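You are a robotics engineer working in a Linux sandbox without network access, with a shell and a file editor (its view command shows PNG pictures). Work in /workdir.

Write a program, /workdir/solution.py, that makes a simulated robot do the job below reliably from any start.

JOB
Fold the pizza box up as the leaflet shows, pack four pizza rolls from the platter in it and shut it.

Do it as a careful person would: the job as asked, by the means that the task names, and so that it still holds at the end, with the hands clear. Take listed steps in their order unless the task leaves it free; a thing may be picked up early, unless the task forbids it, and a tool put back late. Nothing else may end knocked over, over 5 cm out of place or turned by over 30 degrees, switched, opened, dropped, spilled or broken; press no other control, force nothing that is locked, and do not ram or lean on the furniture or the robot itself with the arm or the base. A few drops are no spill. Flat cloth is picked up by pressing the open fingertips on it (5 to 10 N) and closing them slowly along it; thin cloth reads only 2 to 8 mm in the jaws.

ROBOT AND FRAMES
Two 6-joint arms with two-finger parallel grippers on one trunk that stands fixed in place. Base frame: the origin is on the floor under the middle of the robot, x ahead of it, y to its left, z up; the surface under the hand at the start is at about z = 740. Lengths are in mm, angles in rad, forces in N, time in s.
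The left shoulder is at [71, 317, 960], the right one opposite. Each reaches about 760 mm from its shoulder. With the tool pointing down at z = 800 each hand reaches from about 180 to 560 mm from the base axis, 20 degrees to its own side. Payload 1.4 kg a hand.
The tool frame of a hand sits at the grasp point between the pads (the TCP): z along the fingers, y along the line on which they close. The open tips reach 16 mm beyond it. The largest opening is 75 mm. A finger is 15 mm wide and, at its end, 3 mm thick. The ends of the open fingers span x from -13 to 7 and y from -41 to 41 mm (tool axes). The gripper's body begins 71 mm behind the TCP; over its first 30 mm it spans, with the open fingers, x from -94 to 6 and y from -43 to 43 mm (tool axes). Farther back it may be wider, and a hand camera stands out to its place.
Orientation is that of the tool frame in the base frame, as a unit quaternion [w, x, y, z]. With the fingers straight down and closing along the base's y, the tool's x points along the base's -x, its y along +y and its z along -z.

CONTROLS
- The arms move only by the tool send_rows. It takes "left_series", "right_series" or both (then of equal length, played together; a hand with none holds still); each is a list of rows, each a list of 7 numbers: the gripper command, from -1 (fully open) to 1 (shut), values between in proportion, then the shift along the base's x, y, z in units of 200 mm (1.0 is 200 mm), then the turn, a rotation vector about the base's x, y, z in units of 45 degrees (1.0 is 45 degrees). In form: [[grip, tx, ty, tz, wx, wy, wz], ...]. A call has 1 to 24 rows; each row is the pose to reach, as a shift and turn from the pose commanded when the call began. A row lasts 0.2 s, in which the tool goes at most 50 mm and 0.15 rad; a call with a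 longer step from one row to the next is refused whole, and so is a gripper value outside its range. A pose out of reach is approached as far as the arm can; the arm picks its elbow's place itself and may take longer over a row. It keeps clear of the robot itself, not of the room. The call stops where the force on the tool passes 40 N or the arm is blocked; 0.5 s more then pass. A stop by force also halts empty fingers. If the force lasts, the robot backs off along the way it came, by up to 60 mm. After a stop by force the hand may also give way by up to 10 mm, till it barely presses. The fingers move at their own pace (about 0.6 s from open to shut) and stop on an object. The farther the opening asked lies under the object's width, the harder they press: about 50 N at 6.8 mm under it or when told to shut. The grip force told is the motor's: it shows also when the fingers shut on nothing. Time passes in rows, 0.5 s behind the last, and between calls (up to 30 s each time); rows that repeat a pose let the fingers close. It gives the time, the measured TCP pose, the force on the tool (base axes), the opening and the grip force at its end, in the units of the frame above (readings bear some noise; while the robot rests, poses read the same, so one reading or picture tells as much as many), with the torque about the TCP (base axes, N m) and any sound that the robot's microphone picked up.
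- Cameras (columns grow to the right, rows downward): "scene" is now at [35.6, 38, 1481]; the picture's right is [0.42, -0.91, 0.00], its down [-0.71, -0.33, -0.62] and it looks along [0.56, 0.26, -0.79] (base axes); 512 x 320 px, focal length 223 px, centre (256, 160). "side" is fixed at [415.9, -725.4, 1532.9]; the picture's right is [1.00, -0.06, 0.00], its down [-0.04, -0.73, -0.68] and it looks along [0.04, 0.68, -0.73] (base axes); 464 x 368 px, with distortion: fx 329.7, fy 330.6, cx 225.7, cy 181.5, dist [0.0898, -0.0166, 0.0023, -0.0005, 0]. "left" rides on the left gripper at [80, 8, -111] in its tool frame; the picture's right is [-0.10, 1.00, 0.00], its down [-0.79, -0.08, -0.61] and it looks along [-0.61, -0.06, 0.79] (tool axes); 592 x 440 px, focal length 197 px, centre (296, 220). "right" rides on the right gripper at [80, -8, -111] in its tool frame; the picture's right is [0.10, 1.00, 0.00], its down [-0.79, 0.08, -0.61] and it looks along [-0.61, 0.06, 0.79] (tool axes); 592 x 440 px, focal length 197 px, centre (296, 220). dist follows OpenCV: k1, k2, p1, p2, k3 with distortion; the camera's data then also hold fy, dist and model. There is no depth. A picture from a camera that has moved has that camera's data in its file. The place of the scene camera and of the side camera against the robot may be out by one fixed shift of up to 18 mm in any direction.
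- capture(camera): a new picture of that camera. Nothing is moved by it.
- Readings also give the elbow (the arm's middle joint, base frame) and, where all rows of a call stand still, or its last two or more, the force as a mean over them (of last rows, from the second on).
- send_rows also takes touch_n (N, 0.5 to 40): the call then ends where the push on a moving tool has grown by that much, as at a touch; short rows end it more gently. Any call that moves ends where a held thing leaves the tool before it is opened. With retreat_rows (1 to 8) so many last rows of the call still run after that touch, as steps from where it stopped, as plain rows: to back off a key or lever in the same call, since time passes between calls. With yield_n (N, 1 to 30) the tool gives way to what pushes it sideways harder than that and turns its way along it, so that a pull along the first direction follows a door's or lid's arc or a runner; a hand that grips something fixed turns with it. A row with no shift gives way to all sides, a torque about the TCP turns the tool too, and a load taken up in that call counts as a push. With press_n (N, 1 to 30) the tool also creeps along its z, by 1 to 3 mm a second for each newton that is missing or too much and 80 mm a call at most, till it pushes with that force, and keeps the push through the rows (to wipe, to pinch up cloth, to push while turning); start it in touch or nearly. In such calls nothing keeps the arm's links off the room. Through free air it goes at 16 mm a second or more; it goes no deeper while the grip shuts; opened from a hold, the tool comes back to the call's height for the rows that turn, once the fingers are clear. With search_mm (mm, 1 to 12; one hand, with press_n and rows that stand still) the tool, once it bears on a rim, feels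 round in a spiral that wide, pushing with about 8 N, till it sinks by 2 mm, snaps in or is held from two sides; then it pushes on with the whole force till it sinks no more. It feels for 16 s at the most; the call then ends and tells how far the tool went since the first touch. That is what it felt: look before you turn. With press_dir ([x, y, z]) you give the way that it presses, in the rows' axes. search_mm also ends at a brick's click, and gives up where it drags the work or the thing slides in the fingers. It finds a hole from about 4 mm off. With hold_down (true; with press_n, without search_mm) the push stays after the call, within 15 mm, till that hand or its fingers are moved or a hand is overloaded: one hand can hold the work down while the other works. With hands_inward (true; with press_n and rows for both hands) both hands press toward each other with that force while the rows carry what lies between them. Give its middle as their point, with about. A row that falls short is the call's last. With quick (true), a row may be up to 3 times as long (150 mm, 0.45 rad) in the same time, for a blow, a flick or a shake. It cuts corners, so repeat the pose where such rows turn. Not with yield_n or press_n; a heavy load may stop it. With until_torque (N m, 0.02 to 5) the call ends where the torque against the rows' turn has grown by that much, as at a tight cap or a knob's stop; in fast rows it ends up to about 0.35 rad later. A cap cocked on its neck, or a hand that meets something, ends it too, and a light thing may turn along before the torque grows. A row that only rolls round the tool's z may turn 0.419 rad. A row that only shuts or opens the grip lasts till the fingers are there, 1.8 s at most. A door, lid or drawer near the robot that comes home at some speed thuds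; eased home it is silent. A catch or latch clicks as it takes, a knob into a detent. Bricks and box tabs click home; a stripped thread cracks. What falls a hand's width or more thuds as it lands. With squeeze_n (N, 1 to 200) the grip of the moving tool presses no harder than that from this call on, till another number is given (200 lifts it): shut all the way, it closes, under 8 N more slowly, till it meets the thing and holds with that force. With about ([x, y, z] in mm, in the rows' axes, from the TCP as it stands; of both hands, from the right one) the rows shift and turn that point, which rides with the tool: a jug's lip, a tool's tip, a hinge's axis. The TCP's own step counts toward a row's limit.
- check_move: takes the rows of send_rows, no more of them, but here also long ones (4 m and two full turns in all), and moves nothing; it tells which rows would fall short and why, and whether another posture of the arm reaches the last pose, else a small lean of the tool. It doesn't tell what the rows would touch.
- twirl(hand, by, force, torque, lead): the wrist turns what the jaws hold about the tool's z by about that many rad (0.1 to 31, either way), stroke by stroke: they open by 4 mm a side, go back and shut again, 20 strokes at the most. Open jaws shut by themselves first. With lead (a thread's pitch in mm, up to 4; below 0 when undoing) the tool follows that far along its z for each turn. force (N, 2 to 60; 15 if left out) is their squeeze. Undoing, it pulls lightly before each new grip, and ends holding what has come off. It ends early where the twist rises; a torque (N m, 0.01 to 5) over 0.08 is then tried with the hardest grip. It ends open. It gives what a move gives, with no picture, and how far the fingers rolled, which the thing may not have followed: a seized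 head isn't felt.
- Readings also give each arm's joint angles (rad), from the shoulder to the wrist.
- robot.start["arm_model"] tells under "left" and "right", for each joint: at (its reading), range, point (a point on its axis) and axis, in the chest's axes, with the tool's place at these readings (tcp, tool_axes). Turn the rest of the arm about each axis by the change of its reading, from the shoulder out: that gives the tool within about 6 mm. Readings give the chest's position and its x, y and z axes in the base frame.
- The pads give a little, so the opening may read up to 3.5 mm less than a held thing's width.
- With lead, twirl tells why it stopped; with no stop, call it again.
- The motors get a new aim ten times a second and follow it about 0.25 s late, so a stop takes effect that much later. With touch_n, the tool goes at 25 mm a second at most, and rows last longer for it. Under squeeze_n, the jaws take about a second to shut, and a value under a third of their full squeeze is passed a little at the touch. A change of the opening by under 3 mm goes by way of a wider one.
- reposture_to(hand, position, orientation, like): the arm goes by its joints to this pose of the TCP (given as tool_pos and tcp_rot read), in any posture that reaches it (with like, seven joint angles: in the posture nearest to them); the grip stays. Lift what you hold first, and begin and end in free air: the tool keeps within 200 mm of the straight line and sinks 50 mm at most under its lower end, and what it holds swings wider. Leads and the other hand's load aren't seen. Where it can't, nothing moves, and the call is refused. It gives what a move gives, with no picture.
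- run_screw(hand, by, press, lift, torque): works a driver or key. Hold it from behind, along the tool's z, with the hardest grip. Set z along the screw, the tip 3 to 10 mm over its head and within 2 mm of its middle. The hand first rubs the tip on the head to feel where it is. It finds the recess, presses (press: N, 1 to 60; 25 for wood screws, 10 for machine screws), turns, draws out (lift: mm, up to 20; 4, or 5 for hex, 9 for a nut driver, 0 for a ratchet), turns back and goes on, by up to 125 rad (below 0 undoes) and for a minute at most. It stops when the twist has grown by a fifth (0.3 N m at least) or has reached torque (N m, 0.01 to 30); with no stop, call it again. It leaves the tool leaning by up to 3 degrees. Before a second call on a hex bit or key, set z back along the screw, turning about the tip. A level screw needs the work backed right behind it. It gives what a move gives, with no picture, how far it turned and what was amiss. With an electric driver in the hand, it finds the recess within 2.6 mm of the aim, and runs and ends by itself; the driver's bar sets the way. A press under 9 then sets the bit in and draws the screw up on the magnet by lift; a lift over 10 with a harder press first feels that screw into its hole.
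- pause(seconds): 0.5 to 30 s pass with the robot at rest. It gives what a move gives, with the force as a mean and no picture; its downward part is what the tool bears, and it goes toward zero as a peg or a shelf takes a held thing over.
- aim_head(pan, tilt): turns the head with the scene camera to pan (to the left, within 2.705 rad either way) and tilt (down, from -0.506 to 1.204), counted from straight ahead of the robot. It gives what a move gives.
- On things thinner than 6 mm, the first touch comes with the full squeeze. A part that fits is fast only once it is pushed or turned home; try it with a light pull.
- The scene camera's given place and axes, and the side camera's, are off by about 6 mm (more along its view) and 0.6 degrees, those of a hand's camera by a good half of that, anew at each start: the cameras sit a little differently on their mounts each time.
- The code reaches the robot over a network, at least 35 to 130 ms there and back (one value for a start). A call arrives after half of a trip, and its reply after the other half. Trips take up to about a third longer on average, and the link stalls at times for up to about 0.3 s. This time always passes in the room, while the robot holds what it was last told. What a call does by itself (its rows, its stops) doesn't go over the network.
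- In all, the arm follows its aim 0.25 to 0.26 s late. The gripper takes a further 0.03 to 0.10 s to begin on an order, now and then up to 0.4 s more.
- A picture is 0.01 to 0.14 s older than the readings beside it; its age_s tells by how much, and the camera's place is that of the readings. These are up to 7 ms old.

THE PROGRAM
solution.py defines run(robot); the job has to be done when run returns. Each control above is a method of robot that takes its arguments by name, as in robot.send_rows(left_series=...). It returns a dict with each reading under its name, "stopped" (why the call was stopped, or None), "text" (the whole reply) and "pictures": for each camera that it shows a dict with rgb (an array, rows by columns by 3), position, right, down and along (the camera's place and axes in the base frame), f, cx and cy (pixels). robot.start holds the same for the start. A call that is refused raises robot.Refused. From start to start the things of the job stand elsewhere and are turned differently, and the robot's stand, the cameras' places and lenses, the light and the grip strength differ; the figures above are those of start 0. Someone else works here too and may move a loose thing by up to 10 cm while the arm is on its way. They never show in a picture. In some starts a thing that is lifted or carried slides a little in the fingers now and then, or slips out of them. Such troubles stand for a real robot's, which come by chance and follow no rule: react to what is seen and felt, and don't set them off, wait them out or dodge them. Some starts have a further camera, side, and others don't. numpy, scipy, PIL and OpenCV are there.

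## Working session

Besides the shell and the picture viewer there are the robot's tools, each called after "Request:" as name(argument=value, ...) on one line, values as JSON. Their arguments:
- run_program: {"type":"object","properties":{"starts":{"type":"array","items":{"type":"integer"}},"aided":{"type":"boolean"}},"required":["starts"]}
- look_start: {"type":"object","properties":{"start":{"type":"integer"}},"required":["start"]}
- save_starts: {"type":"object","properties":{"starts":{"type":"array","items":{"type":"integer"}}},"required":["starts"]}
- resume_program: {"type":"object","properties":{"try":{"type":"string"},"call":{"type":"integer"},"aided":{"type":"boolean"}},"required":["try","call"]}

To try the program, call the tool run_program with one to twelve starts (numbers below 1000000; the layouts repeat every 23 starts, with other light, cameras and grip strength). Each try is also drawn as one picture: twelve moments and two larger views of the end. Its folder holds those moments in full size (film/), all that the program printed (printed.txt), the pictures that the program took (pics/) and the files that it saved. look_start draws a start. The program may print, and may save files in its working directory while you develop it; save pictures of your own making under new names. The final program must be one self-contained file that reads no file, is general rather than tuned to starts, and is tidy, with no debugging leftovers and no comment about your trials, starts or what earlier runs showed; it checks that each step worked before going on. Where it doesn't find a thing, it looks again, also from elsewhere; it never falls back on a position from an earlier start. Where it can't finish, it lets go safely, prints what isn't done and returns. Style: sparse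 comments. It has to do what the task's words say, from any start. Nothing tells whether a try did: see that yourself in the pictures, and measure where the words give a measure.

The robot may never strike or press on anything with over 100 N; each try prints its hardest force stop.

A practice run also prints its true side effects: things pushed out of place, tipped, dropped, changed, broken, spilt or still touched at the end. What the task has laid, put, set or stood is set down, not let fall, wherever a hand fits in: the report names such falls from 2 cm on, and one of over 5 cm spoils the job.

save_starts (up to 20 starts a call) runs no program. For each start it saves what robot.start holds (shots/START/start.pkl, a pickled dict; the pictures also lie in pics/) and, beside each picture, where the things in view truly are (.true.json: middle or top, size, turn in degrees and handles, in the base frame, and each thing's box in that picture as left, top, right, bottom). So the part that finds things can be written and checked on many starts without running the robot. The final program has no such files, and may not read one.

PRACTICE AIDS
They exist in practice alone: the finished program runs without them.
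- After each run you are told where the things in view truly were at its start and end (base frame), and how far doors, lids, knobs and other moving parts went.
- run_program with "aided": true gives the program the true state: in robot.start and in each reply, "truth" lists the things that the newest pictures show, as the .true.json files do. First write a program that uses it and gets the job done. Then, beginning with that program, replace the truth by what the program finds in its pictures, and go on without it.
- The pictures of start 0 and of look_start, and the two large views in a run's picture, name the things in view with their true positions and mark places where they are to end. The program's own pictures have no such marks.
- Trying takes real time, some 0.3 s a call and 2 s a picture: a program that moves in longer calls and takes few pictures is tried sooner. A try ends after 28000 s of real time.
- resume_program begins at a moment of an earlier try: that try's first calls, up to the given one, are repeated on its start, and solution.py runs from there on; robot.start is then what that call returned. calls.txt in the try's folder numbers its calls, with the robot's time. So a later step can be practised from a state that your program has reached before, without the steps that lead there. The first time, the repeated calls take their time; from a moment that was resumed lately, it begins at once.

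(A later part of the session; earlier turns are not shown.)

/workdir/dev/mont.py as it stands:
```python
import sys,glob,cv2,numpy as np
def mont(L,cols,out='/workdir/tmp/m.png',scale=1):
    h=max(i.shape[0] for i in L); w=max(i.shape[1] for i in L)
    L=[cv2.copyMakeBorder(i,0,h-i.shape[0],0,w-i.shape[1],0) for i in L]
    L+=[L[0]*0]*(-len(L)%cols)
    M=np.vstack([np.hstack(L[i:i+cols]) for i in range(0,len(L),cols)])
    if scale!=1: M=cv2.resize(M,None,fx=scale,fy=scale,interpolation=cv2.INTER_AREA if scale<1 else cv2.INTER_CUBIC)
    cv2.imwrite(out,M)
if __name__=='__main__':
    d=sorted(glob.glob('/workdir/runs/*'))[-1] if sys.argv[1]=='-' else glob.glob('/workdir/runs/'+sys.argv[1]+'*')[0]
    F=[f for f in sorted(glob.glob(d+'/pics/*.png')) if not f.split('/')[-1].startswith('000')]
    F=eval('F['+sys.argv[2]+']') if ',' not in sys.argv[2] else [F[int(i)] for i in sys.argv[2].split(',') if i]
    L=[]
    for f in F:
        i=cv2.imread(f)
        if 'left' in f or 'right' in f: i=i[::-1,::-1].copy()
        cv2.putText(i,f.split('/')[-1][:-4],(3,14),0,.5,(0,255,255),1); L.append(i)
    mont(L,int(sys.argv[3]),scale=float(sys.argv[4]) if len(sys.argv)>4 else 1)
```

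```bash
cd /workdir; cat src/d_job.py | sed -n 480,830p
```

```text
                + [(behind(90, 20, 10) + [2, 1],), (behind(89, 35, 12), (8, 32)),
                   (behind(85, 55, 15), (8, 28)), (behind(86, 70, 25), (4, 25)),
                   (behind(87, 75, 45), (3.5, 21)), ((-24, 24), (4, 15)), ((-16, 15), (4, 15))])
        option = self.choose(LEFT, product(FLIPS, (0, -10, 10, -20, 20, -30, 30)), poses,
                             lambda flip, pitch: abs(pitch) / 50, gap=30)
        Q = postures(LEFT, [self.aim(LEFT, M) for M in poses(*option)])[0]
        bent = sum(map(self.est.angle, ('FW', 'WT', 'IW'))) > 60
        self.travel(LEFT, pose(*option, (125, 75 if bent else 45))[0], 0)
        options = [(X, *o) for X, flip in ((-66, 0), (-50, 1)) for o in product([flip], (0, -15, 15, -30))]
        wide = 26 + 100 * np.cos(rad(min(self.est.angle('nS'), 86)))
        hold = holds(*self.approach(RIGHT, wide, options, holds, lambda X, flip, pitch: abs(pitch) / 200,
                                    gap=wide, others=Q))[1]
        if not self.grip(RIGHT, hold, wide):
            raise Stuck('the fingers missed the side wall')
        self.est.guess('nS', 90, 3)
        self.est.shake(2, 1)
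        self.fit(self.view(LEFT))
        held = self.command[RIGHT]
        if bent:
            self.play(RIGHT, [(raised(held, -5), 0)], 8)
            for out in (100, 70, 45, 25, 10):
                self.follow(LEFT, *pose(*option, *np.add(path[8], [out, -out / 15])), tolerance=4)
        else:
            self.play(RIGHT, [(self.box @ rocked(8) @ inv(self.box) @ held, 0)], 8)
            self.exact(LEFT, pose(*option, (118, 13))[0], 0, 2)
            self.to(LEFT, *pose(*option, *path[0]), step=15)
            self.play(RIGHT, [(raised(held, -5), 0)], 8)
            for tips in path[1:8]:
                self.follow(LEFT, *pose(*option, *tips), tolerance=4)
        self.expect(FW=(0, 54, 90), WT=(0, 48, 90), IW=(0, 30, 66))
        for tips in path[8:]:
            self.follow(LEFT, *pose(*option, *tips), most=14, tolerance=3, tries=3)
        self.follow(LEFT, pose(*option, (-8, 14), (1.5, 14))[0], 20, tries=3)
        doubled = self.seat()
        self.play(RIGHT, [(held, 30)])
        self.play(RIGHT, [(raised(held, 50), 30)])
        if not doubled:
            raise Stuck('the inner wall did not come down')
        self.est.lock()
        self.unsure = {}
        self.est.shake(5, 2)

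    def seat(self):
        """Grips the doubled wall and tilts the grip, which slides the tabs down to their slots."""
        def tilted(deg):
            frame = self.crease('FW')
            return frame @ about([0, 1.5, 48], [rad(deg), 0, 0]) @ inv(frame) @ gripped

        self.stay(LEFT, 2, 12)
        self.stay(LEFT, 2, 0, squeeze_n=30)
        M = gripped = self.at(LEFT)
        for deg in (-5, -10, -15, -20):  # lifts an inner wall that drags on the base
            if 12 < self.jaws(LEFT) < 26:
                self.to(LEFT, tilted(deg), 0, squeeze_n=45)
        doubled = 6.5 < self.jaws(LEFT) < 14
        for deg in (4, 8, 12):
            if doubled and not self.clicked:
                M = tilted(deg)
                self.to(LEFT, M, 0, [0, 0, -.4 * deg], squeeze_n=30)
        self.to(LEFT, raised(M, 2), 30)
        self.to(LEFT, raised(gripped, 65), squeeze_n=200)
        return doubled

    def press_tabs(self, offset):
        """Feels where the doubled wall stands, then presses on its top till the tabs click."""
        def pose(flip, z, X=93.3):
            return finger(crease(FLAT, 'FW'), 0, X - 96.6, z - 1.5, 90, 0, flip)

        flip, = self.approach(RIGHT, 34, product(FLIPS), lambda flip: [pose(flip, 90), pose(flip, 30)])
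        self.grip(RIGHT, pose(flip, 32), 34)
        doubled, X = 6.5 < self.jaws(RIGHT) < 12, self.tip(RIGHT)[0] + offset
        self.let_go(RIGHT, pose(flip, 32), 24, 32)
        if doubled:
            self.exact(RIGHT, pose(flip, 58, X), 0, .8)
            for force in (0, 6, 12, 18, 24):
                if not self.clicked and self.tip(RIGHT)[2] > 44:
                    self.to(RIGHT, pose(flip, 51, X), 0, [0, 0, -force])
        self.to(RIGHT, pose(flip, 95, X))
        return doubled

    def front(self):
        if not self.est.locked:
            self.settle(self.stand(385))
            self.park(RIGHT)
            self.roll_front()
        self.park(LEFT)
        for offset in (-1, 1.5, -3):
            if not self.clicked and not self.press_tabs(offset):
                self.est.locked = False
                self.expect(FW=(0, 55, 90), WT=(0, 45, 90), IW=(0, 50, 105))
                raise Stuck('the front wall has sprung open')
        if not self.clicked:
            raise Stuck('the tabs do not click home')
        self.look(RIGHT)

    # The back wall

    def packing_place(self):
        x = max(360, self.est.edge + 72)
        self.settle(self.stand(x, x - 520, 125))

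    def back_wall(self):
        """Tips the box back onto its back wall, which creases that against the table."""
        def poses(top, *option):
            M = self.wall(*option, depth=26)
            return [raised(M, 45)] + [rocked(a) @ M for a in np.linspace(0, top, 5)]

        self.packing_place()
        if self.est.angle('BW') < 20:
            for name in ('nBE', 'fBE'):
                self.turn_in(name, 78)
        options = product((86, 74, 62), ('nS', 'fS'), (0, 25, -25), FLIPS, (0, -15, 15, -30, -40))
        top, *option = self.approach(
            RIGHT, 30, options, poses,
            lambda top, name, X, flip, pitch: (abs(X) + abs(pitch)) / 200 - top / 24,
            gap=30, skip=set(NAMES) - set(branch('LID')))
        M = self.wall(*option, depth=26)
        if self.grip(RIGHT, M):
            self.move(RIGHT, [(raised(rocked(a) @ M, -3), 0) for a in np.linspace(5, top, 18)])
            self.wait(3)
            self.move(RIGHT, [(rocked(a) @ M, 0) for a in np.linspace(top, 0, 18)])
        self.let_go(RIGHT, M)
        self.est.shake(5, 2)
        self.expect(BW=(0, lasting(top) - 8, 54))
        self.look(RIGHT)
        if self.est.angle('BW') < 12:
            self.bends['nBE'] = self.bends['fBE'] = 0
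            raise Stuck('the back wall does not come up')

    # The rolls

    def in_box_frame(self, rolls):
        return [apply(inv(self.box), [*xy, TABLE])[:2] for xy in rolls]

    def plan_carry(self, roll, spot):
        """A tilt of the hand, and its yaws for taking a roll and for setting it down."""
        def best_yaw(xy, tilt, gap):
            return max((self.rate(LEFT, [grasp(xy, z, yaw, tilt) for z in (13, 78)], gap, ['base'], True)
                        - abs(yaw + 90) / 900, yaw) for yaw in range(-180, 180, 15))

        plans = []
        for tilt in (0, 12, 24, 34, 42):
            (take, yaw_take), (put, yaw_put) = best_yaw(roll, tilt, 72), best_yaw(spot, tilt, 58)
            plans.append((min(take, put) - tilt / 200, tilt, yaw_take, yaw_put))
        if max(plans)[0] == -np.inf:
            raise Stuck('a roll is out of reach')
        return max(plans)[1:]

    def holds_roll(self):
        return self.opening[LEFT] == ROLL_GAP and self.last['left_finger_force'] > 1.5

    def set_down(self, xy, *turn):
        self.exact(LEFT, grasp(xy, 36, *turn), None, 2)
        if self.holds_roll():
            self.to(LEFT, grasp(xy, 11, *turn), step=12)
        self.stay(LEFT, 3, 60)
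        self.to(LEFT, grasp(xy, 85, *turn))

    def sighted(self, roll, within):
        """Where the left hand's camera shows this roll, or None."""
        C = self.est.camera(LEFT, self.q(LEFT))[0]
        seen = self.in_box_frame(find_rolls(self.capture(LEFT), C, self.est.edge))
        return next((xy for xy in seen if norm(xy - roll) < within), None)

    def carry(self, roll, spot):
        tilt, yaw_take, yaw_put = self.plan_carry(roll, spot)
        self.travel(LEFT, grasp(roll, 85, yaw_take, tilt), 72)
        for height, within in ((44, 30), (40, 12)):
            roll = self.sighted(roll, within)
            if roll is None:
                return
            self.exact(LEFT, grasp(roll, height, yaw_take, tilt), 72, 2)
        self.to(LEFT, grasp(roll, 13, yaw_take, tilt), step=15)
        gaps = [64, *(ROLL_GAP + 3.5 * np.array([4, 3, 2, 1, 0, 0, 0]))]
        self.play(LEFT, [(self.command[LEFT], gap) for gap in gaps], squeeze_n=7)
        self.to(LEFT, grasp(roll, 45, yaw_take, tilt), step=15)
        self.bias[LEFT] = np.zeros(3)
        if roll[0] > 155 and self.holds_roll():
            before, gate = self.box, (155, spot[1])
            self.to(LEFT, grasp(gate, 45, yaw_put, tilt), step=30)
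            if not self.fit(self.view(LEFT)) or apart(before, self.box, 20, .15) > 1:
                place = apply(inv(self.box) @ before, [*roll, 0])[:2]
                yaw = yaw_take + np.degrees(change(self.box, before)[1][2])
                self.to(LEFT, grasp(place, 45, yaw, tilt), step=30)
                self.set_down(place, yaw, tilt)
                raise Stuck('the box is no longer where it was')
        if not self.holds_roll():
            self.to(LEFT, raised(self.at(LEFT), 45), 60)
            return
        self.move(LEFT, [(raised(self.at(LEFT), 29), None), (grasp(spot, 74, yaw_put, tilt), None)],
                  step=30)
        self.set_down(spot, yaw_put, tilt)

    def pack(self):
        self.packing_place()
        for _ in range(10):
            for pan in (0, .45, -.3):
                rolls = find_rolls(*self.overview(pan), self.est.edge)
                if len(rolls) >= 4:
                    break
            places = self.in_box_frame(rolls)
            if sum(abs(xy).max() < 80 for xy in places) >= 4:
                self.rolls = rolls
                return
            free = [spot for spot in SPOTS if all(norm(xy - spot) > 20 for xy in places)]
            loose = [k for k, xy in enumerate(places) if norm(SPOTS - xy, axis=1).min() > 20]
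            if not loose:
                raise Stuck('no more rolls are to be seen')
            k = min(loose, key=lambda k: norm(places[k]))
            if abs(places[k]).max() < 90:
                free.sort(key=lambda spot: norm(spot - places[k]))
            self.rolls = rolls[:k] + rolls[k + 1:]
            self.carry(places[k], free[0])
        raise Stuck('the rolls do not get into the box')

    # The lid

    def behind_lid(self, wall, lid, flip, pitch, off=1.5):
        """The pose with the shut fingers on the lid's outside, at these angles of back wall and lid."""
        slope = wall + lid
        tip = (polar(48.1, wall) + polar(np.interp(slope, [50, 95], [158, 125]), slope)
               + polar(off, slope - 90))
        return finger(crease(FLAT, 'BW'), 0, *tip, np.interp(slope, [90, 180], [45, 70]), 0,
                      flip, pitch, -1)

    def swing_lid(self):
        """The right hand swings the lid over; the left backs the box, then tucks the flap in."""
        def horn(X, z, phi, flip, pitch):
            return finger(crease(FLAT, 'FW'), 0, X - 96.6, z - 1.5, phi, 0, flip, pitch)

        def pushes(*option):
            return ([self.behind_lid(max(wall - 10, 15), lid, *option, off=30)]
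                    + [self.behind_lid(*angles, *option) for angles in arc + [(89, 90)]])

        def horns(*option):
            return [horn(*place, *option) for place in ((125, 70, 55), (101, 38, 55), (77, 59, 72))]

        def push(angles, most):
            self.expect(BW=(15, angles[0], 90), LID=(0, max(angles[1] - 3, 0), 93))
            if self.follow(RIGHT, self.behind_lid(*angles, *right), 0, most, 3.5) > 15:
                raise Stuck('the lid jams')

        def tuck(X, z):
            self.follow(LEFT, horn(X, z, 72, *left), most=5)

        wall, lid = self.est.angle('BW'), max(self.est.angle('LID'), 0)
        arc = [(a, lid + 4) for a in np.linspace(wall, 89, int(abs(89 - wall) / 18) + 2)]
        arc += [(89, a) for a in (15, 25, 35, 45, 54, 61, 67) if a > lid + 6]
        options = list(product(FLIPS, (0, -15, 15)))
        right = self.choose(RIGHT, options, pushes, lambda flip, pitch: abs(pitch) / 100, gap=0)
        Q = postures(RIGHT, [self.aim(RIGHT, M) for M in pushes(*right)])[0]
        self.travel(RIGHT, drawn_back(pushes(*right)[0], 60), 0)
        left = self.approach(LEFT, 0, options, horns, lambda flip, pitch: abs(pitch) / 200,
                             gap=0, others=Q)
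        self.exact(LEFT, horn(101, 38, 55, *left), 0)
        self.to(RIGHT, pushes(*right)[0])
        for angles in arc:
            push(angles, 6)
        self.move(LEFT, [(horn(135, 50, 72, *left), 0), (horn(125, 80, 72, *left), 0)])
        push((89, 72), 8)
        angles = dict(BW=90, LID=70, FL=np.clip(self.est.angle('FL'), 52, 60))
        X, _, z = apply(frames(rad([angles.get(name, 0) for name in HINGES]))['FL'], [-367.3, 0, 0])
        self.exact(LEFT, horn(X + 10, z - 15, 72, *left), 0)
        for place in np.linspace([X, z - 15], [77, 59], 4):
            tuck(*place)
        push((89, 76), 8)
        push((89, 80), 8)
        tuck(84, 59)
        push((89, 85), 8)
        self.to(LEFT, horn(115, 88, 72, *left))
        for angle in (88, 92, 95):
            push((89, angle), 10)
        self.to(RIGHT, raised(self.behind_lid(89, 90, *right), 70), step=10)

    def lid_state(self):
        """The angles of back wall, lid and flap that fit a view of the box best."""
        self.park(LEFT)
        self.viewpoint(RIGHT, 110, 90, 130, (-30, -15, 15, 30))
        view = self.view(RIGHT)
        self.est.moved(RIGHT, view.q)
        self.est.shake(5, 2)
        fitted = self.est.updated(view, skip=['BW'])[0]
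        states = [dict(BW=89, LID=92, FL=87)] + [
            dict(BW=wall, LID=lid, FL=55) for wall, lid in product(range(46, 89, 7), range(40, 83, 4))]
        return max(states, key=lambda state: fitted.score(view, **state))

    def shut(self):
        self.packing_place()
        for hand in HANDS:
            self.park(hand)
        try:
            self.swing_lid()
        except Stuck:
            self.release()
            if self.unsure:
                self.expect(BW=(15, 50, 90), LID=(0, lasting(self.est.angle('LID')), 90))
            raise
        self.est.guess('FL', 87, 3)
        self.wait(3)
        state = self.lid_state()
        if state['LID'] < 90:
            self.expect(**{name: (deg - 9, deg, deg + 9) for name, deg in state.items()})
            raise Stuck('the lid does not stay shut')

    # The whole

    def release(self):
        """Takes the force off both hands, lets go and parks them."""
        for hand in HANDS + HANDS:
            try:
                if apart(self.read(hand), PARKED[hand], 60, .3) > 1:
                    gap = self.jaws(hand)
                    self.play(hand, [(self.read(hand), gap + 20 if 1 < gap < 55 else gap)] * 2)
                    self.park(hand)
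            except (Stuck, self.robot.Refused):
                self.command[hand] = self.read(hand)

    def attempt(self, name, step):
        for k in range(5):
            try:
                if k and step != self.find:
                    self.find()
                step()
                return True
            except (Stuck, self.robot.Refused, np.linalg.LinAlgError) as trouble:
                print(f'While trying to {name}: {trouble}.')
                self.release()
        return False

    def steps(self):
        return [('find the blank', self.find), ('fold the sides up', self.sides),
                ('turn the ears in', self.ears), ('lock the front wall', self.front),
                ('crease the wings and the flap', self.lid_edges),
                ('raise the back wall', self.back_wall), ('pack the rolls', self.pack),
                ('shut the lid', self.shut)]

    def work(self):
        steps = self.steps()
        while steps and self.attempt(*steps[0]):
            steps.pop(0)
        self.release()
        print('Not done: ' + ', '.join(name for name, _ in steps) + '.' if steps else 'All done.')


def run(robot):
    Job(robot).work()
```

```bash
cd /workdir; cat src/c_arms.py
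```

```text
# ---- Moving and looking

class Arms:
    """Moves the hands to true poses in the box frame, and keeps track of the box."""

    def __init__(self, robot):
        self.robot, self.last, self.est = robot, robot.start, Estimate()
        self.command = {hand: self.read(hand) for hand in HANDS}
        self.opening = {hand: 75. for hand in HANDS}
        self.bias = {hand: np.zeros(3) for hand in HANDS}
        self.unsure, self.rolls, self.clicked = {}, [], False
        self.random = np.random.default_rng(0)

    @property
    def box(self):
        return self.est.box()

    @property
    def angles(self):
        return self.est.x[ANGLES]

    def crease(self, name):
        return crease(self.angles, name)

    def read(self, hand):
        w, *xyz = self.last[hand + '_tcp_rot']
        return T(Rotation.from_quat([*xyz, w]).as_matrix(), self.last[hand + '_tool_pos'])

    def q(self, hand):
        return ik(hand, self.read(hand))[0]

    def at(self, hand):
        return inv(self.box) @ self.est.tool(hand, self.q(hand))

    def tip(self, hand):
        return apply(self.at(hand), [0, 0, 16])

    def jaws(self, hand):
        return self.last[hand + '_finger_gap']

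    def tip_jacobian(self, hand, q, y=0):
        A, points, axes = joint_axes(hand, q)
        return np.cross(axes, (apply(A, [1, y, 16]) - points) / 1000)

    def aim(self, hand, M, force=None, y=0):
        """The command for a pose, led beyond it so that the soft joints give this force at the tip."""
        A = self.est.reading(hand, T(None, self.bias[hand]) @ self.box @ M)
        if force is None:
            return A
        q = ik(hand, A)[0]
        lead = self.tip_jacobian(hand, q, y) @ self.box[:3, :3] @ force / STIFFNESS
        X = fk(hand, q + lead)
        return fk(hand, q + lead / max(1, apart(A, X, 105, .36), abs(X[2, 3] - A[2, 3]) / 75))

    def play(self, hand, way, step=40, turn=.13, resumes=3, **options):
        """Sends the arm through pairs of a command and an opening; False if it was stopped."""
        A, gap, rows = self.command[hand], self.opening[hand], []
        reached = A
        for M, wanted in way:
            gap = gap if wanted is None else wanted
            for X in between(A, M, step, turn):
                if ik(hand, X)[1] < -.25:
                    raise Stuck('a pose is out of reach')
                rows += [(Y, gap) for Y in between(reached, within_reach(hand, X), 49.5, .1495)]
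                reached = rows[-1][0]
            A = M
        while rows:
            size = int(np.ceil(len(rows) / np.ceil(len(rows) / 24)))
            series = [[float(v) for v in (np.clip(1 - gap / 37.5, -1, 1), *shift / 200, *w / rad(45))]
                      for M, gap in rows[:size] for shift, w in [change(self.command[hand], M)]]
            self.last = self.robot.send_rows(**{hand + '_series': series}, **options)
            text = self.last['text']
            self.clicked |= 'click' in text
            cut = re.search(r'(?:stopped in|out of reach.*?) rows? (\d+)', text)
            done = min(int(cut[1]), size) if cut else size
            self.command[hand], self.opening[hand] = rows[done - 1]
            if self.last['stopped']:
                self.command[hand] = self.read(hand)
                if resumes and 'left the tool' in text:
                    return self.play(hand, rows[done - 1:], step, turn, resumes - 1, **options)
            if cut or self.last['stopped']:
                return False
            rows = rows[size:]
        return True

    def move(self, hand, way, **options):
        """The way holds a pose and an opening, and where it presses a force and the tip's y."""
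        return self.play(hand, [(self.aim(hand, M, *push), gap) for M, gap, *push in way], **options)

    def to(self, hand, M, gap=None, force=None, **options):
        return self.move(hand, [(M, gap, force)], **options)

    def stay(self, hand, rows, gap=None, **options):
        return self.play(hand, [(self.command[hand], gap)] * rows, **options)

    def wait(self, seconds):
        self.last = self.robot.pause(seconds=seconds)

    def exact(self, hand, M, gap=None, tolerance=1.5):
        """Goes to a pose and makes up for what friction and sag leave short."""
        for k in range(4):
            self.to(hand, M, gap)
            error = self.box[:3, :3] @ (M - self.at(hand))[:3, 3]
            if norm(error) < tolerance or k == 3:
                return
            self.bias[hand] = np.clip(self.bias[hand] + np.clip(.8 * error, -8, 8), -15, 15)

    def follow(self, hand, M, gap=None, most=18, tolerance=2, tries=2):
        """Goes to a pose against a light resistance; gives how far the tip stays short."""
        q = ik(hand, self.aim(hand, M))[0]
        for _ in range(tries):
            lag = ik(hand, self.command[hand])[0] - self.q(hand)
            J = self.tip_jacobian(hand, self.q(hand)) / np.sqrt(STIFFNESS)[:, None]
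            push = norm(np.linalg.lstsq(J, lag * np.sqrt(STIFFNESS), rcond=None)[0])
            going = self.play(hand, [(fk(hand, q + lag * min(1, most / (push + .01))), gap)], 12)
            short = norm(apply(M, [0, 0, 16]) - self.tip(hand))
            if short < tolerance or not going:
                break
        return short

    def clearance(self, hand, Q, gap, skip=(), fingers=True, others=None):
        """For each posture, the least clearance from room, card, rolls and the other arm."""
        P, r = spheres(hand, Q + self.est.joint_error(hand, Q[-1]), gap)
        near = clear_of_card(P, self.box, self.angles, skip)
        for xy in self.rolls:
            near = np.minimum(near, np.hypot(np.maximum(norm(P[..., :2] - xy, axis=-1) - 26, 0),
                                             np.maximum(P[..., 2] - TABLE - 24, 0)))
        mate = other(hand)
        arms = [clear_of_arm(P, r, *spheres(mate, q, self.jaws(mate))) - 10
                for q in ([self.q(mate)] if others is None else others)]
        things = (near - r)[:, :None if fingers else -FINGER_BEADS].min(1)
        return np.min([clear_of_room(P, r, self.est.leaflet), things, *arms], 0)

    def route(self, hand, goal, gap):
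        """Postures that lead to a command through free air, and the clearance they have to spare."""
        poses = self.read(hand), goal
        ends = postures(hand, poses)[0]
        slack = self.clearance(hand, ends, gap) - 3

        def judge(via):
            stops = [ends[0], *via, ends[1]]
            Q = np.vstack([np.linspace(a, b, int(abs(b - a).max() / .07) + 2)[1:]
                           for a, b in zip(stops, stops[1:])])
            need = np.min([d + 60 * abs(Q - q).max(1) for d, q in zip(slack, ends)], 0)
            return Q, (self.clearance(hand, Q, gap) - np.minimum(need, 22)).min()

        best = judge([])
        for k in range(150):
            if best[1] >= 0:
                break
            lift, via = (30, 60, 100, 150)[k % 4], []
            for M, q in zip(poses, ends):
                higher, margin = ik(hand, raised(M, lift))
                via.append(higher if margin > 0 else q - [0, lift / 400, 0, 0, 0, 0])
            if k > 3:
                detour = np.mean(via, 0) + self.random.normal(0, .35, 6) * [1, 1, 1, 1.5, 1.5, 1]
                via = [via[0], detour, via[1]][k % 3 == 0:3 - (k % 5 == 0)]
            via = np.clip(via, LIMITS[:, 0] + .05, LIMITS[:, 1] - .05)
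            best = max(best, judge(via), key=lambda t: t[1])
        return best

    def resync(self, hand):
        astray = apart(self.command[hand], self.read(hand), 11, .05) > 1
        if astray:
            self.command[hand] = self.read(hand)
        return astray

    def travel(self, hand, M, gap=None, least=-15):
        self.bias[hand] = np.zeros(3)
        gap, goal = self.opening[hand] if gap is None else gap, self.aim(hand, M)
        Q, spare = self.route(hand, goal, gap)
        if spare < least:
            raise Stuck('there is no clear way')
        self.resync(hand)
        arrived = self.play(hand, [(fk(hand, q), gap) for q in Q[(len(Q) - 1) % 2::2]], 48, .145)
        if not arrived or self.resync(hand) and not self.play(hand, [(goal, gap)]):
            raise Stuck('the arm was stopped on its way')

    def park(self, hand):
        if apart(self.read(hand), PARKED[hand], 60, .3) < 1:
            return
        q = self.q(hand)
        if q[2] < .9:
            self.play(hand, [(fk(hand, q + [0, -.35, .45, -.1, 0, 0]), None)])
        self.travel(hand, inv(self.box) @ PARKED[hand], least=-np.inf)

    def rate(self, hand, poses, gap=20, skip=NAMES, fingers=False, others=None):
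        """Up to 1 for poses that are well within reach and clear; minus infinity if they won't do."""
        if any(ik(hand, self.box @ M)[1] < -.2 for M in poses[::-1]):
            return -np.inf
        Q, margin = postures(hand, [self.aim(hand, M) for M in poses])
        clear = self.clearance(hand, Q, gap, skip, fingers, others).min() if margin > .02 else -99
        if clear < -3:
            return -np.inf
        return min(margin / .25, clear / 15, 1) - (clear < 0) - .02 * abs(Q[0] - self.q(hand)).max()

    def choose(self, hand, options, poses, cost=lambda *option: 0, **room):
        top, best = -np.inf, None
        for option in sorted(options, key=lambda option: cost(*option)):
            if 1 - cost(*option) > top:
                score = self.rate(hand, poses(*option), **room) - cost(*option)
                if score > top:
                    top, best = score, option
        if best is None:
            raise Stuck('the place is out of reach')
        return best

    def approach(self, hand, opening, options, poses, *cost, **room):
        """Goes to the first pose of the best option, and makes sure that the box is still there."""
        options = list(options)
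        unseen = 0
        for _ in range(5):
            best, before = self.choose(hand, options, poses, *cost, **room), self.box
            self.travel(hand, poses(*best)[0], opening)
            if unseen == 2:
                return best
            seen, kept = self.look(hand), apart(before, self.box, 15, .08) < 1
            if seen and kept:
                return best
            unseen = unseen + 1 if kept else 0
            if apart(before, self.box, 45, .2) > 1:
                break
        raise Stuck('the box is no longer where it was')

    def capture(self, camera):
        return self.robot.capture(camera=camera)['pictures'][camera]

    def arm_mask(self, picture, hands):
        mask = np.zeros(picture['rgb'].shape[:2], np.uint8)
        for hand in hands:
            P, radii = spheres(hand, self.q(hand), self.jaws(hand))
            P = apply(inv(camera_pose(picture)), P[0])
            for u, p, r in zip(project(picture, P), P, radii):
                if p[2] > r + 20:
                    size = (r + 12) * picture['f'] * norm(p) / p[2]**2
                    cv2.circle(mask, (int(u[0]), int(u[1])), int(size), 1, -1)
        return mask

    def view(self, hand, q=None, picture=None):
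        picture = picture or self.capture(hand)
        hidden = self.arm_mask(picture, [other(hand)])
        hidden |= own_hand(picture, self.est.eye[hand], self.jaws(hand))
        return View(hand, self.q(hand) if q is None else q, picture, hidden)

    def priors(self, view):
        """Ever wider beliefs of where the box is, each with the trust that it deserves."""
        for wide in (0, 1, 2.5):
            prior, i = copy.deepcopy(self.est), PLAY[view.hand]
            prior.P[i, i] += (wide * PLAY_SPREAD)**2
            prior.shake(5 * wide, 2 * wide)
            yield prior, 1 - .04 * wide
        C = self.est.camera(view.hand, view.q)[0]
        for _, *place in locate(view.picture, view.hidden, C, self.angles, self.est.x[:3], 126, 40):
            prior = copy.deepcopy(self.est)
            prior.place(place, 8, 3)
            yield prior, .8

    def explain(self, view, prior):
        """Fits a belief to a view, searching the angles of creases that are unsure or amiss."""
        new, merit = prior.updated(view, self.unsure)
        if new.share < .5:
            return new, merit
        again = False
        for name, fitting, showing in zip(HINGES, new.fitting[1:], new.showing[1:]):
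            if new.loose(name) and (name in self.unsure or showing >= 12 and fitting < .3 * showing):
                low, high = self.unsure.get(name, (-9, 111))
                tried = np.r_[new.angle(name), np.arange(low, high + 1, 3.)]
                scores = [new.score(view, **{name: a}) - abs(a - tried[0]) / 20 for a in tried]
                if name in self.unsure or max(scores) > scores[0] + 8:
                    again = True
                    for estimate in (prior, new):
                        estimate.guess(name, tried[np.argmax(scores)], 3)
        return prior.updated(view, start=new.x) if again else (new, merit)

    def fit(self, view):
        """Updates the estimate from a view, if the view bears it out."""
        self.est.moved(view.hand, view.q)
        fits = []
        for k, (prior, trust) in enumerate(self.priors(view)):
            new, merit = self.explain(view, prior)
            fits.append((merit * trust, new))
            if trust < .85:  # the arm's errors may account for what looks like a move of the box
                unmoved = copy.deepcopy(self.est)
                unmoved.x[ANGLES] = prior.x[ANGLES]
                new, merit = unmoved.updated(view, start=new.x)
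                fits.append((merit * (new.surprise < 30), new))
            new = max(fits, key=lambda t: t[0])[1]
            if new.count > 40 and new.share > (.84 if k < 2 else .66 if new.locked else .72):
                break
        good = new.count > 40 and new.share > (.56 if new.count > 100 else .66)
        if good:
            self.est, self.unsure = new, {}
        return good

    def viewpoint(self, hand, X, Y, z, leans, azimuths=range(0, 360, 30), gap=None):
        def poses(azimuth, lean):
            return [over(X, Y, z, azimuth, lean)]

        best = self.choose(hand, product(azimuths, leans), poses, gap=75, skip=(), fingers=True)
        self.travel(hand, poses(*best)[0], gap)

    def expect(self, **spans):
        """For creases just worked on: the least, the likeliest and the greatest angle."""
        for name, (low, likely, high) in spans.items():
            self.est.guess(name, likely, 4)
            self.unsure[name] = low, high

    def look(self, hand):
        """Finds the box again; False if the hand had to go elsewhere for it."""
        if self.fit(self.view(hand)):
            return True
        self.est.shake(10, 4)
        self.look_around(hand)
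        return False

    def look_around(self, hand):
        for X, Y, z in ((0, 30, 130), (-100, 60, 170), (70, 40, 110), (130, 0, 100)):
            try:
                self.viewpoint(hand, X, Y, z, (-35, -15, 15, 35))
            except Stuck:
                continue
            if self.fit(self.view(hand)):
                return
        raise Stuck('the box is not to be seen')

    def survey(self, hand, spots):
        """Learns the errors of an arm and of its camera from views of the blank."""
        shots = []
        for k, (X, Y, z, lean) in enumerate(spots):
            try:
                self.viewpoint(hand, X, Y, z, (-lean, lean), range(20 * k, 360, 60), 75)
            except Stuck:
                continue
            shots.append((self.q(hand), self.capture(hand)))
            mount = inv(self.read(hand)) @ camera_pose(shots[-1][1])
        if not shots:
            raise Stuck('the blank is out of reach')
        eye = hand_eye([picture for _, picture in shots], mount)
        self.est.eye[hand] = mount if eye is None else eye
        if not [shot for shot in shots if self.fit(self.view(hand, *shot))]:
            del self.est.eye[hand]
            raise Stuck('the blank is not to be seen')
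```

```bash
cd /workdir; cat dev/s; ls runs/075_start65; cat runs/075_start65/out.txt | cut -c1-260 | tail -50
```

```text
#!/usr/bin/env python3
"""one-paragraph summary of runs"""
import sys,re,glob
for r in sorted(glob.glob(f'/workdir/runs/{sys.argv[1]}*')):
    if len(sys.argv)>2 and r.split('start')[1] not in sys.argv[2:]: continue
    o=[]
    for l in open(r+'/out.txt'):
        w=l.split()
        if not w: continue
        ang=dict(re.findall(r'(\w+)=(-?\d+)',l))
        if w[0]=='MARK':
            if w[1] in('front','shut','end'): o.append(f"[{w[1]} {w[2]} "+' '.join(f'{k}{ang.get(k,0)}' for k in {'front':['nS','fS'],'shut':['BW','nW','fW','FL'],'end':['BW','LID','FL']}[w[1]])+']')
            else: o.append(f'[{w[1]} {w[2]}]')
        elif w[0]=='look':
            if 'LOST' in l: o.append('LOST'+w[1])
            else:
                bad=[f'{n}:{a}/{b}' for n,a,b in re.findall(r'(\w+):(-?\d+)/(-?\d+)',l) if abs(int(a)-int(b))>14]
                if bad: o.append(f'?{w[1]}'+','.join(bad))
        elif w[0]=='>':
            if 'click' in l and 'stopped' not in l: o.append('click')
            else: o.append(f"!{w[1]}:{w[3].split('<fold')[0]}:"+('40N' if 'limit at' in l else 'blocked' if 'blocked' in l else ' '.join(w[5:])[:70]))
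        elif w[0].isdigit() and len(w)>2 and w[2] in('pinch','crimp','squeeze','ear'): o.append(f"{w[2][0]}.{w[3]}{ang.get(w[3],0)}"+('x' if 'False' in l else ''))
        elif w[0].isdigit() and len(w)>2: o.append(w[2]+('x' if 'False' in l else '')+(' '+l[l.index('{'):l.index('}')+1] if '{' in l else ''))
        elif w[0]=='at': o.append('@'+w[1]+' '+w[2].split('<attempt')[0])
        elif w[0]=='END': o.append('END '+w[2])
        else: o.append(re.sub(r'While trying to [^:]*','**',l.strip())[:150])
    print(r.split('/')[-1],' '.join(o),'\n')
calls.txt
ck_back_wall.pkl
ck_ears.pkl
ck_find.pkl
ck_front.pkl
ck_lid_edges.pkl
ck_pack.pkl
ck_sides.pkl
film
film.png
log.pkl
o01.png
o02.png
o03.png
o04.png
o05.png
o06.png
o07.png
o08.png
o09.png
o10.png
o11.png
o12.png
o13.png
o14.png
o15.png
o16.png
o17.png
o18.png
o19.png
o20.png
o21.png
o22.png
o23.png
o24.png
o25.png
o26.png
o27.png
o28.png
o29.png
o30.png
o31.png
o32.png
o33.png
o34.png
o35.png
o36.png
o37.png
o38.png
o39.png
o40.png
o41.png
o42.png
o43.png
o44.png
o45.png
o46.png
o47.png
o48.png
o49.png
o50.png
o51.png
o52.png
o53.png
o54.png
o55.png
o56.png
o57.png
o58.png
o59.png
o60.png
o61.png
o62.png
o63.png
o64.png
o65.png
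o66.png
out.txt
pics
printed.txt
solution.py
trace.txt
v01.pkl
v02.pkl
v03.pkl
v04.pkl
v05.pkl
v06.pkl
v07.pkl
v08.pkl
v09.pkl
v10.pkl
v11.pkl
v12.pkl
v13.pkl
v14.pkl
v15.pkl
v16.pkl
v17.pkl
v18.pkl
v19.pkl
v20.pkl
v21.pkl
v22.pkl
v23.pkl
v24.pkl
v25.pkl
v26.pkl
v27.pkl
v28.pkl
v29.pkl
v30.pkl
v31.pkl
v32.pkl
v33.pkl
v34.pkl
v35.pkl
v36.pkl
v37.pkl
v38.pkl
v39.pkl
v40.pkl
v41.pkl
v42.pkl
v43.pkl
v44.pkl
v45.pkl
v46.pkl
v47.pkl
v48.pkl
v49.pkl
v50.pkl
v51.pkl
v52.pkl
v53.pkl
v54.pkl
v55.pkl
v56.pkl
v57.pkl
v58.pkl
v59.pkl
v60.pkl
v61.pkl
v62.pkl
v63.pkl
v64.pkl
v65.pkl
v66.pkl
MARK sides 15 t31 box[ 418 -198  741],33,0 
 26 t51 pinch nS 86  | box[ 415 -200  742],33,0 nS=10
   > 33 61.4 pinch:1314<fold<sides r ['stopped in row 5 (right hand): the force on the tool passed its limit at 40 N (the readings are from after the stop); the commanded pose is now the measured one']
 37 t68 pinch nS 85.2  | box[ 418 -197  742],33,0 nS=20
 54 t102 crimp nS True | box[ 428 -194  741],33,0 nS=64
 63 t117 shift  | box[ 374 -191  741],0,0 nS=64
 76 t136 pinch fS 86  | box[ 376 -191  742],0,0 fS=4 nS=64
 90 t163 pinch fS 85.2  | box[ 365 -191  741],2,0 fS=16 nS=63
 104 t200 crimp fS True | box[ 372 -186  742],1,0 fS=84 nS=63
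  look 20 r look:1085<squeeze<fold [81, 138, 69, 133, 81, 163] n174 s0.90 hand[-4.   0.3 -2.8] box[-7.4 -2.1 -1.3] nS:96/82 
 115 t224 squeeze nS  | box[ 379 -187  741],0,0 fS=83 nS=82
MARK ears 115 t224 box[ 379 -187  741],0,0 fS=83 nS=82
  look 21 l survey:1115<ears [180, 178, 195, 191, 142, 177, 145, 197, 146, 189, 142] n233 s0.70 hand[14.7 12.8 -8.8] box[-0.9  0.6  0.3] nS:95/82 
  look 22 l survey:1115<ears [170, 258, 250] n291 s0.82 hand[ 0.6 -1.1  2.9] box[ 5.3 -1.2 -0.4] nS:94/82 
  look 23 l survey:1115<ears [152] n166 s0.85 hand[ 0.5 -0.8  0.2] box[0.4 0.3 0.3] nS:94/82 
 142 t280 ear fFE  | box[ 379 -187  742],0,0 fFE=85 fS=84 nS=82
 157 t303 ear fBE  | box[ 380 -187  742],0,0 fBE=86 fFE=85 fS=84
 172 t326 ear nBE  | box[ 379 -187  742],0,0 fBE=86 fFE=85 nBE=86 nS=82
 193 t360 ear nFE  | box[ 378 -187  742],0,0 fBE=86 fFE=85 fS=84 nBE=86 nFE=86 nS=82
MARK front 195 t367 box[ 377 -185  742],0,0 fBE=86 fFE=85 fS=84 nBE=86 nFE=86 nS=82
 205 t382 shift  | box[ 366 -194  742],0,0 fBE=86 fFE=85 fS=84 nBE=86 nFE=86 nS=83
   > 254 442.1 seat:1657<roll_front<front l ['heard: click, click']
 256 t444 seat True | box[ 369 -193  743],0,1 FW=90 IW=99 fBE=86 fFE=90 fS=89 nBE=86 nFE=90 nS=90 WT=80
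 258 t446 roll_front  | box[ 369 -192  741],0,0 FW=90 IW=99 fBE=86 fFE=90 fS=89 nBE=86 nFE=90 nS=90 WT=80
MARK lid_edges 261 t453 box[ 369 -192  741],0,0 FW=90 IW=99 fBE=86 fFE=90 fS=89 nBE=86 nFE=90 nS=90 WT=80
 274 t472 pinch fW 86  | box[ 372 -193  742],0,0 fBE=86 fFE=90 fS=89 nBE=86 nS=90
 286 t493 pinch fW 85.2  | box[ 374 -194  742],0,0 fBE=86 fFE=90 fS=89 nBE=86 nS=90
 297 t507 pinch fW 86.8  | box[ 376 -194  742],0,0 fBE=86 fFE=90 fW=10 fS=89 nBE=86 nS=90
 309 t525 pinch fW 84.5  | box[ 373 -194  742],-1,0 fBE=86 fFE=90 fW=20 fS=89 nBE=86 nS=90
 323 t555 crimp fW True | box[ 374 -197  742],-1,0 fBE=86 fFE=90 fW=86 fS=89 nBE=86 nS=90
 335 t574 pinch FL 86  | box[ 375 -191  742],-1,0 IW=99 fBE=86 fW=85 fS=89 FL=20 nBE=86 nS=90
 351 t597 crimp FL True | box[ 373 -184  742],1,0 IW=99 fBE=86 fW=85 fS=89 FL=55 nBE=86 nS=90
 363 t617 pinch nW 86  | box[ 373 -184  742],1,0 fBE=86 fW=85 fS=89 FL=55 nBE=86 nFE=90 nW=25 nS=90
 377 t649 crimp nW True | box[ 380 -185  742],1,0 fBE=86 fW=85 fS=89 FL=55 nBE=86 nFE=90 nW=65 nS=89
 389 t680 squeeze nW  | box[ 380 -186  742],1,0 fBE=86 fW=85 fS=89 FL=55 nBE=86 nFE=90 nW=94 nS=89
MARK back_wall 389 t680 box[ 380 -186  742],1,0 FW=90 IW=99 fBE=86 fFE=90 fW=85 fS=89 FL=55 nBE=86 nFE=90 nW=94 nS=89 WT=80
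 398 t690 shift  | box[ 338 -163  742],0,0 FW=90 IW=99 fBE=86 fS=89 nBE=86 nFE=90 nW=94 nS=89 WT=80
MARK pack 412 t717 box[ 339 -166  741],0,0 BW=32 FW=90 IW=99 fBE=87 fFE=90 fW=85 fS=89 FL=55 nBE=87 nFE=90 nW=94 nS=89 WT=80
   > 426 740.5 carry:1773<pack l ['stopped in row 8 (left hand): the held thing left the tool; the commanded pose is now the measured one']
 436 t752 carry  | box[ 339 -166  741],0,0 BW=32 FW=90 IW=99 fBE=87 fFE=90 fS=89 nBE=87 nFE=90 nS=89 WT=80
While trying to pack the rolls: a roll is out of reach.
   at 441 plan_carry:1744<carry:1764<pack:1811<attempt:1921
While trying to pack the rolls: a roll is out of reach.
   at 448 plan_carry:1744<carry:1764<pack:1811<attempt:1921
While trying to pack the rolls: a roll is out of reach.
   at 455 plan_carry:1744<carry:1764<pack:1811<attempt:1921
While trying to pack the rolls: a roll is out of reach.
   at 462 plan_carry:1744<carry:1764<pack:1811<attempt:1921
EXIT
END 462 810.3 box[ 339 -166  741],0,0 BW=32 FW=90 IW=99 fBE=87 fFE=90 fW=85 fS=89 FL=55 nBE=87 nFE=90 nW=94 nS=89 WT=80
```

```bash
cd /workdir; cat dev/exp.py; cat dev/v.py; cat tmp/rl.py
```

```text
import sys, pickle, glob, copy, json, time, traceback, numpy as np, cv2
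import sol
from sol import *
np.set_printoptions(precision=1,suppress=True,linewidth=220,legacy='1.25')
SH={'right side':'nS','left side':'fS','right front ear':'nFE','left front ear':'fFE','right back ear':'nBE','left back ear':'fBE','front wall':'FW','wall top':'WT','inner wall':'IW','back wall':'BW','lid':'LID','right lid wing':'nW','left lid wing':'fW','lid flap':'FL'}
LOW={'play','move','to','stay','f','<lambda>','attempt','work','run','<listcomp>','capture','view','wrap','fit'}
def callers():
    f=sys._getframe(2); out=[]
    while f:
        if f.f_code.co_filename.endswith('sol.py') and f.f_code.co_name not in LOW: out.append(f.f_code.co_name+(f':{f.f_lineno}' if not out else ''))
        f=f.f_back
    return '<'.join(out[:3])
class Log:
    def __init__(s,robot):
        s.r=robot; s.start=robot.start; s.Refused=robot.Refused; s.f=open('log.pkl','wb'); s.n=0; s.job=None; s.tr=open('trace.txt','w',buffering=1)
        s.th={}; s.fresh={}; s.note(robot.start); s.t0=time.process_time(); s.put('start',{},robot.start)
    def note(s,r):
        if r.get('truth'): s.fresh={t['name'].replace('pizza box ',''):t for t in r['truth']}; s.th.update(s.fresh)
    def put(s,name,kw,r):
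        pickle.dump((name,kw,{k:v for k,v in r.items() if k!='pictures' or name in('capture','start')}),s.f); s.f.flush()
    def truth(s,all=False):
        D=s.th if all else s.fresh; t=s.th.get('pizza box')
        if not t: return ''
        return f"box{np.int_(t['centre'])},{t['yaw']%360-180:.0f},{t['tilt']} "+' '.join(f"{SH[n]}={t['now']:.0f}" for n,t in sorted(D.items()) if n in SH and abs(t['now'])>1.5)
    def __getattr__(s,name):
        def f(**kw):
            cpu=time.process_time()-s.t0
            try: r=getattr(s.r,name)(**kw)
            except s.Refused as e:
                print('   REFUSED',name,callers(),e); s.n+=1; raise
            s.put(name,kw,r); s.n+=1; s.note(r); j=s.job
            if name=='send_rows':
                h='left' if 'left_series' in kw else 'right'; old=j.last; j.last=r; M=j.at(h); j.last=old
                extra=[l[:170] for l in r['text'].split('\n') if not l.startswith(('t:','left_','right_','chest','head','left joints','right joints','stops so'))]
                F=(np.array(r[h+'_force'])@j.box[:3,:3]).round()
                line=f"{s.n} t{r['t']} {callers()} {h[0]}{len(kw[h+'_series'])} {apply(M,[0,0,16])} g{r[h+'_finger_gap']}/{r[h+'_finger_force']:.0f} F{F} {s.truth()}"
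                print(line,*extra,f'cpu{cpu:.0f}' if cpu>2 else '',file=s.tr)
                if extra: print('   >',s.n,r['t'],callers(),h[0],extra)
            else: print(s.n,name,kw,callers(),f'cpu{cpu:.0f}' if cpu>2 else '',file=s.tr)
            s.t0=time.process_time()
            return r
        return f
def overlay(est,view,name):
    im=cv2.resize(np.ascontiguousarray(view.picture['rgb'][...,::-1]),None,fx=2,fy=2,interpolation=cv2.INTER_CUBIC)
    _,u,n,width,free,w,J=est.expected_edges(view,est.x)
    if len(u):
        off,st,shows=view.search(u+n*width[:,None]/2,n,2+width/2,free)
        for p,a,b in zip(u,st,shows): cv2.circle(im,(int(2*p[0]+1),int(2*p[1]+1)),1,(0,255,0) if a>0 else (0,0,255) if b else (255,0,255),-1)
    cv2.imwrite(name,im[::-1,::-1])
def traced(name):
    def wrap(s,*a,**k):
        out=getattr(Job,name)(s,*a,**k)
        print(f" {s.robot.n} t{s.last['t']:.0f} {name}",*[x for x in a if isinstance(x,(str,int,float))],'' if out is None else out,'|',s.robot.truth())
        return out
    return wrap
class Dev(Job):
    k=0; loud=0
    def fit(s,view):
        s.k+=1; A=s.est.tool(view.hand,view.q); x0=s.est.x[:3].copy(); un=dict(s.unsure); t0=time.process_time(); tried=[]
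        if CFG.get('dump',1): pickle.dump((s.est,un,view.hand,view.q,view.picture,view.hidden,s.robot.fresh),open(f'v{s.k:02d}.pkl','wb'))
        upd=Estimate.updated
        def spy(e,*a,**k):
            r=upd(e,*a,**k); tried.append(r); return r
        Estimate.updated=spy
        try: ok=Job.fit(s,view)
        finally: Estimate.updated=upd
        e=s.est if ok else max(tried,key=lambda t:t[1])[0]; overlay(e,view,f'o{s.k:02d}.png')
        err={SH[n]:(e.angle(SH[n]),t['now']) for n,t in s.robot.fresh.items() if n in SH}
        bad=' '.join(f'{n}:{a:.0f}/{b:.0f}' for n,(a,b) in err.items() if abs(a-b)>4 or n in un)
        line=f"  look {s.k} {view.hand[0]} {callers()} {[round(t[1]) for t in tried]} n{e.count:.0f} s{e.share:.2f} hand{(e.tool(view.hand,view.q)-A)[:3,3]} box{(e.x[:3]-x0)*[1,1,57.3]} {bad} {'' if ok else 'LOST'}"
        print(line,file=s.robot.tr)
        if CFG.get('loud') or not ok or len(tried)>4 or max([abs(a-b) for a,b in err.values()]+[0])>9: print(line)
        return ok
    def mark(s,name):
        d={k:v for k,v in s.__dict__.items() if k!='robot'}; d['last']={k:v for k,v in s.last.items() if k!='pictures'}
        pickle.dump((d,s.robot.n,s.robot.th),open(f'ck_{name}.pkl','wb')); print('MARK',name,s.robot.n,f"t{s.last['t']:.0f}",s.robot.truth(True))
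    def steps(s):
        S=Job.steps(s); names=[f.__name__ for _,f in S]
        return S[names.index(CFG.get('from','find')):names.index(CFG.get('to','shut'))+1]
    def attempt(s,name,step):
        s.mark(step.__name__); ok=Job.attempt(s,name,step)
        if ok and step.__name__==CFG.get('to','shut'): s.mark('end')
        return ok
    def release(s):
        if sys.exc_info()[0]: print('   at',s.robot.n,'<'.join(f'{f.name}:{f.lineno}' for f in traceback.extract_tb(sys.exc_info()[2])[::-1] if f.filename.endswith('sol.py')))
        s.troubles=getattr(s,'troubles',0)+bool(sys.exc_info()[0])
        if s.troubles>CFG.get('troubles',99): raise SystemExit
        Job.release(s)
for n in 'shift drag pinch crimp squeeze ear roll_front seat press_tabs carry swing_lid lid_state'.split():
    if hasattr(Job,n): setattr(Dev,n,traced(n))
CFG={}
def run(robot):
    CFG.update(json.load(open('/workdir/dev/cfg.json'))); log=Log(robot); real=sys.stdout; sys.stdout=open('out.txt','w',buffering=1)
    if 'ck' in CFG:
        d,log.n,th=min((pickle.load(open(p,'rb')) for c in CFG['ck'].split(',') for p in glob.glob(f"/workdir/runs/{c}*/ck_{CFG.get('name',CFG['from'])}.pkl")),
            key=lambda c:abs(c[0]['last']['t']-robot.start['t'])+sum(norm(np.subtract(c[0]['last'][h+'_tool_pos'],robot.start[h+'_tool_pos'])) for h in HANDS))
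        print('resumed',d['last']['t'],robot.start['t'])
        j=Dev.__new__(Dev); log.start=d['last']; Job.__init__(j,log); j.__dict__.update(d); j.robot=log; log.th={**th,**log.th}; j.troubles=0
    else: j=Dev(log)
    log.job=j
    try:
        if 'code' in CFG: exec(open('/workdir/dev/'+CFG['code']).read(),{**globals(),'s':j})
        else: j.work()
    except SystemExit: print('EXIT')
    except Exception: traceback.print_exc(file=sys.stdout)
    print('END',log.n,j.last['t'],log.truth(True))
import sys,glob,cv2
sys.path.insert(0,'/workdir/dev')
from mont import mont
d=sorted(glob.glob('/workdir/runs/*'))[-1] if sys.argv[1]=='-' else sorted(glob.glob('/workdir/runs/'+sys.argv[1]+'*'))[0]
L=[]
for k in sys.argv[2].split(','):
    f=glob.glob(f'{d}/film/{int(k[1:]):02d}_*')[0] if k[0]=='f' else glob.glob(f'{d}/pics/{int(k[1:]):03d}_*.png')[0] if k[0]=='p' else f'{d}/o{int(k):02d}.png'
    i=cv2.imread(f)
    if k[0]=='p' and 'scene' not in f and 'side' not in f: i=i[::-1,::-1].copy()
    if k[0] not in 'fp': i=cv2.resize(i,None,fx=.5,fy=.5,interpolation=cv2.INTER_AREA)
    cv2.putText(i,k,(3,14),0,.5,(0,255,255),1); L.append(i)
mont(L,int(sys.argv[3]) if len(sys.argv)>3 else 2,scale=float(sys.argv[4]) if len(sys.argv)>4 else 1)
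import sys,glob; sys.path.insert(0,'dev')
from sol import *
import pickle
np.set_printoptions(precision=0,suppress=True,linewidth=200)
ims=[]
for run,n in (('074_start51',479),('074_start53',389)):
    f=open(f'runs/{run}/log.pkl','rb'); L=[pickle.load(f) for _ in range(n+1)]
    d,_,th=pickle.load(open(f'runs/{run}/ck_shut.pkl','rb'))
    class R: start=d['last']
    j=Job(R); j.__dict__.update(d); j.last=[r for a,k,r in L if a=='send_rows'][-1]
    pic=L[n][2]['pictures']['left']; C=j.est.camera(LEFT,j.q(LEFT))[0]
    sc=[r['pictures']['scene'] for a,k,r in L if a=='capture' and k['camera']=='scene'][-1]
    print(run,'hand',np.array(find_rolls(pic,C,j.est.edge)),'scene',np.array(find_rolls(sc,T(None,[*j.head_error,0])@camera_pose(sc),j.est.edge)),'err',j.head_error,'tip',apply(j.box,j.tip(LEFT)),sep='\n')
    ims.append(pic['rgb'][::-1,::-1,::-1])
cv2.imwrite('tmp/m.png',np.hstack(ims))
```

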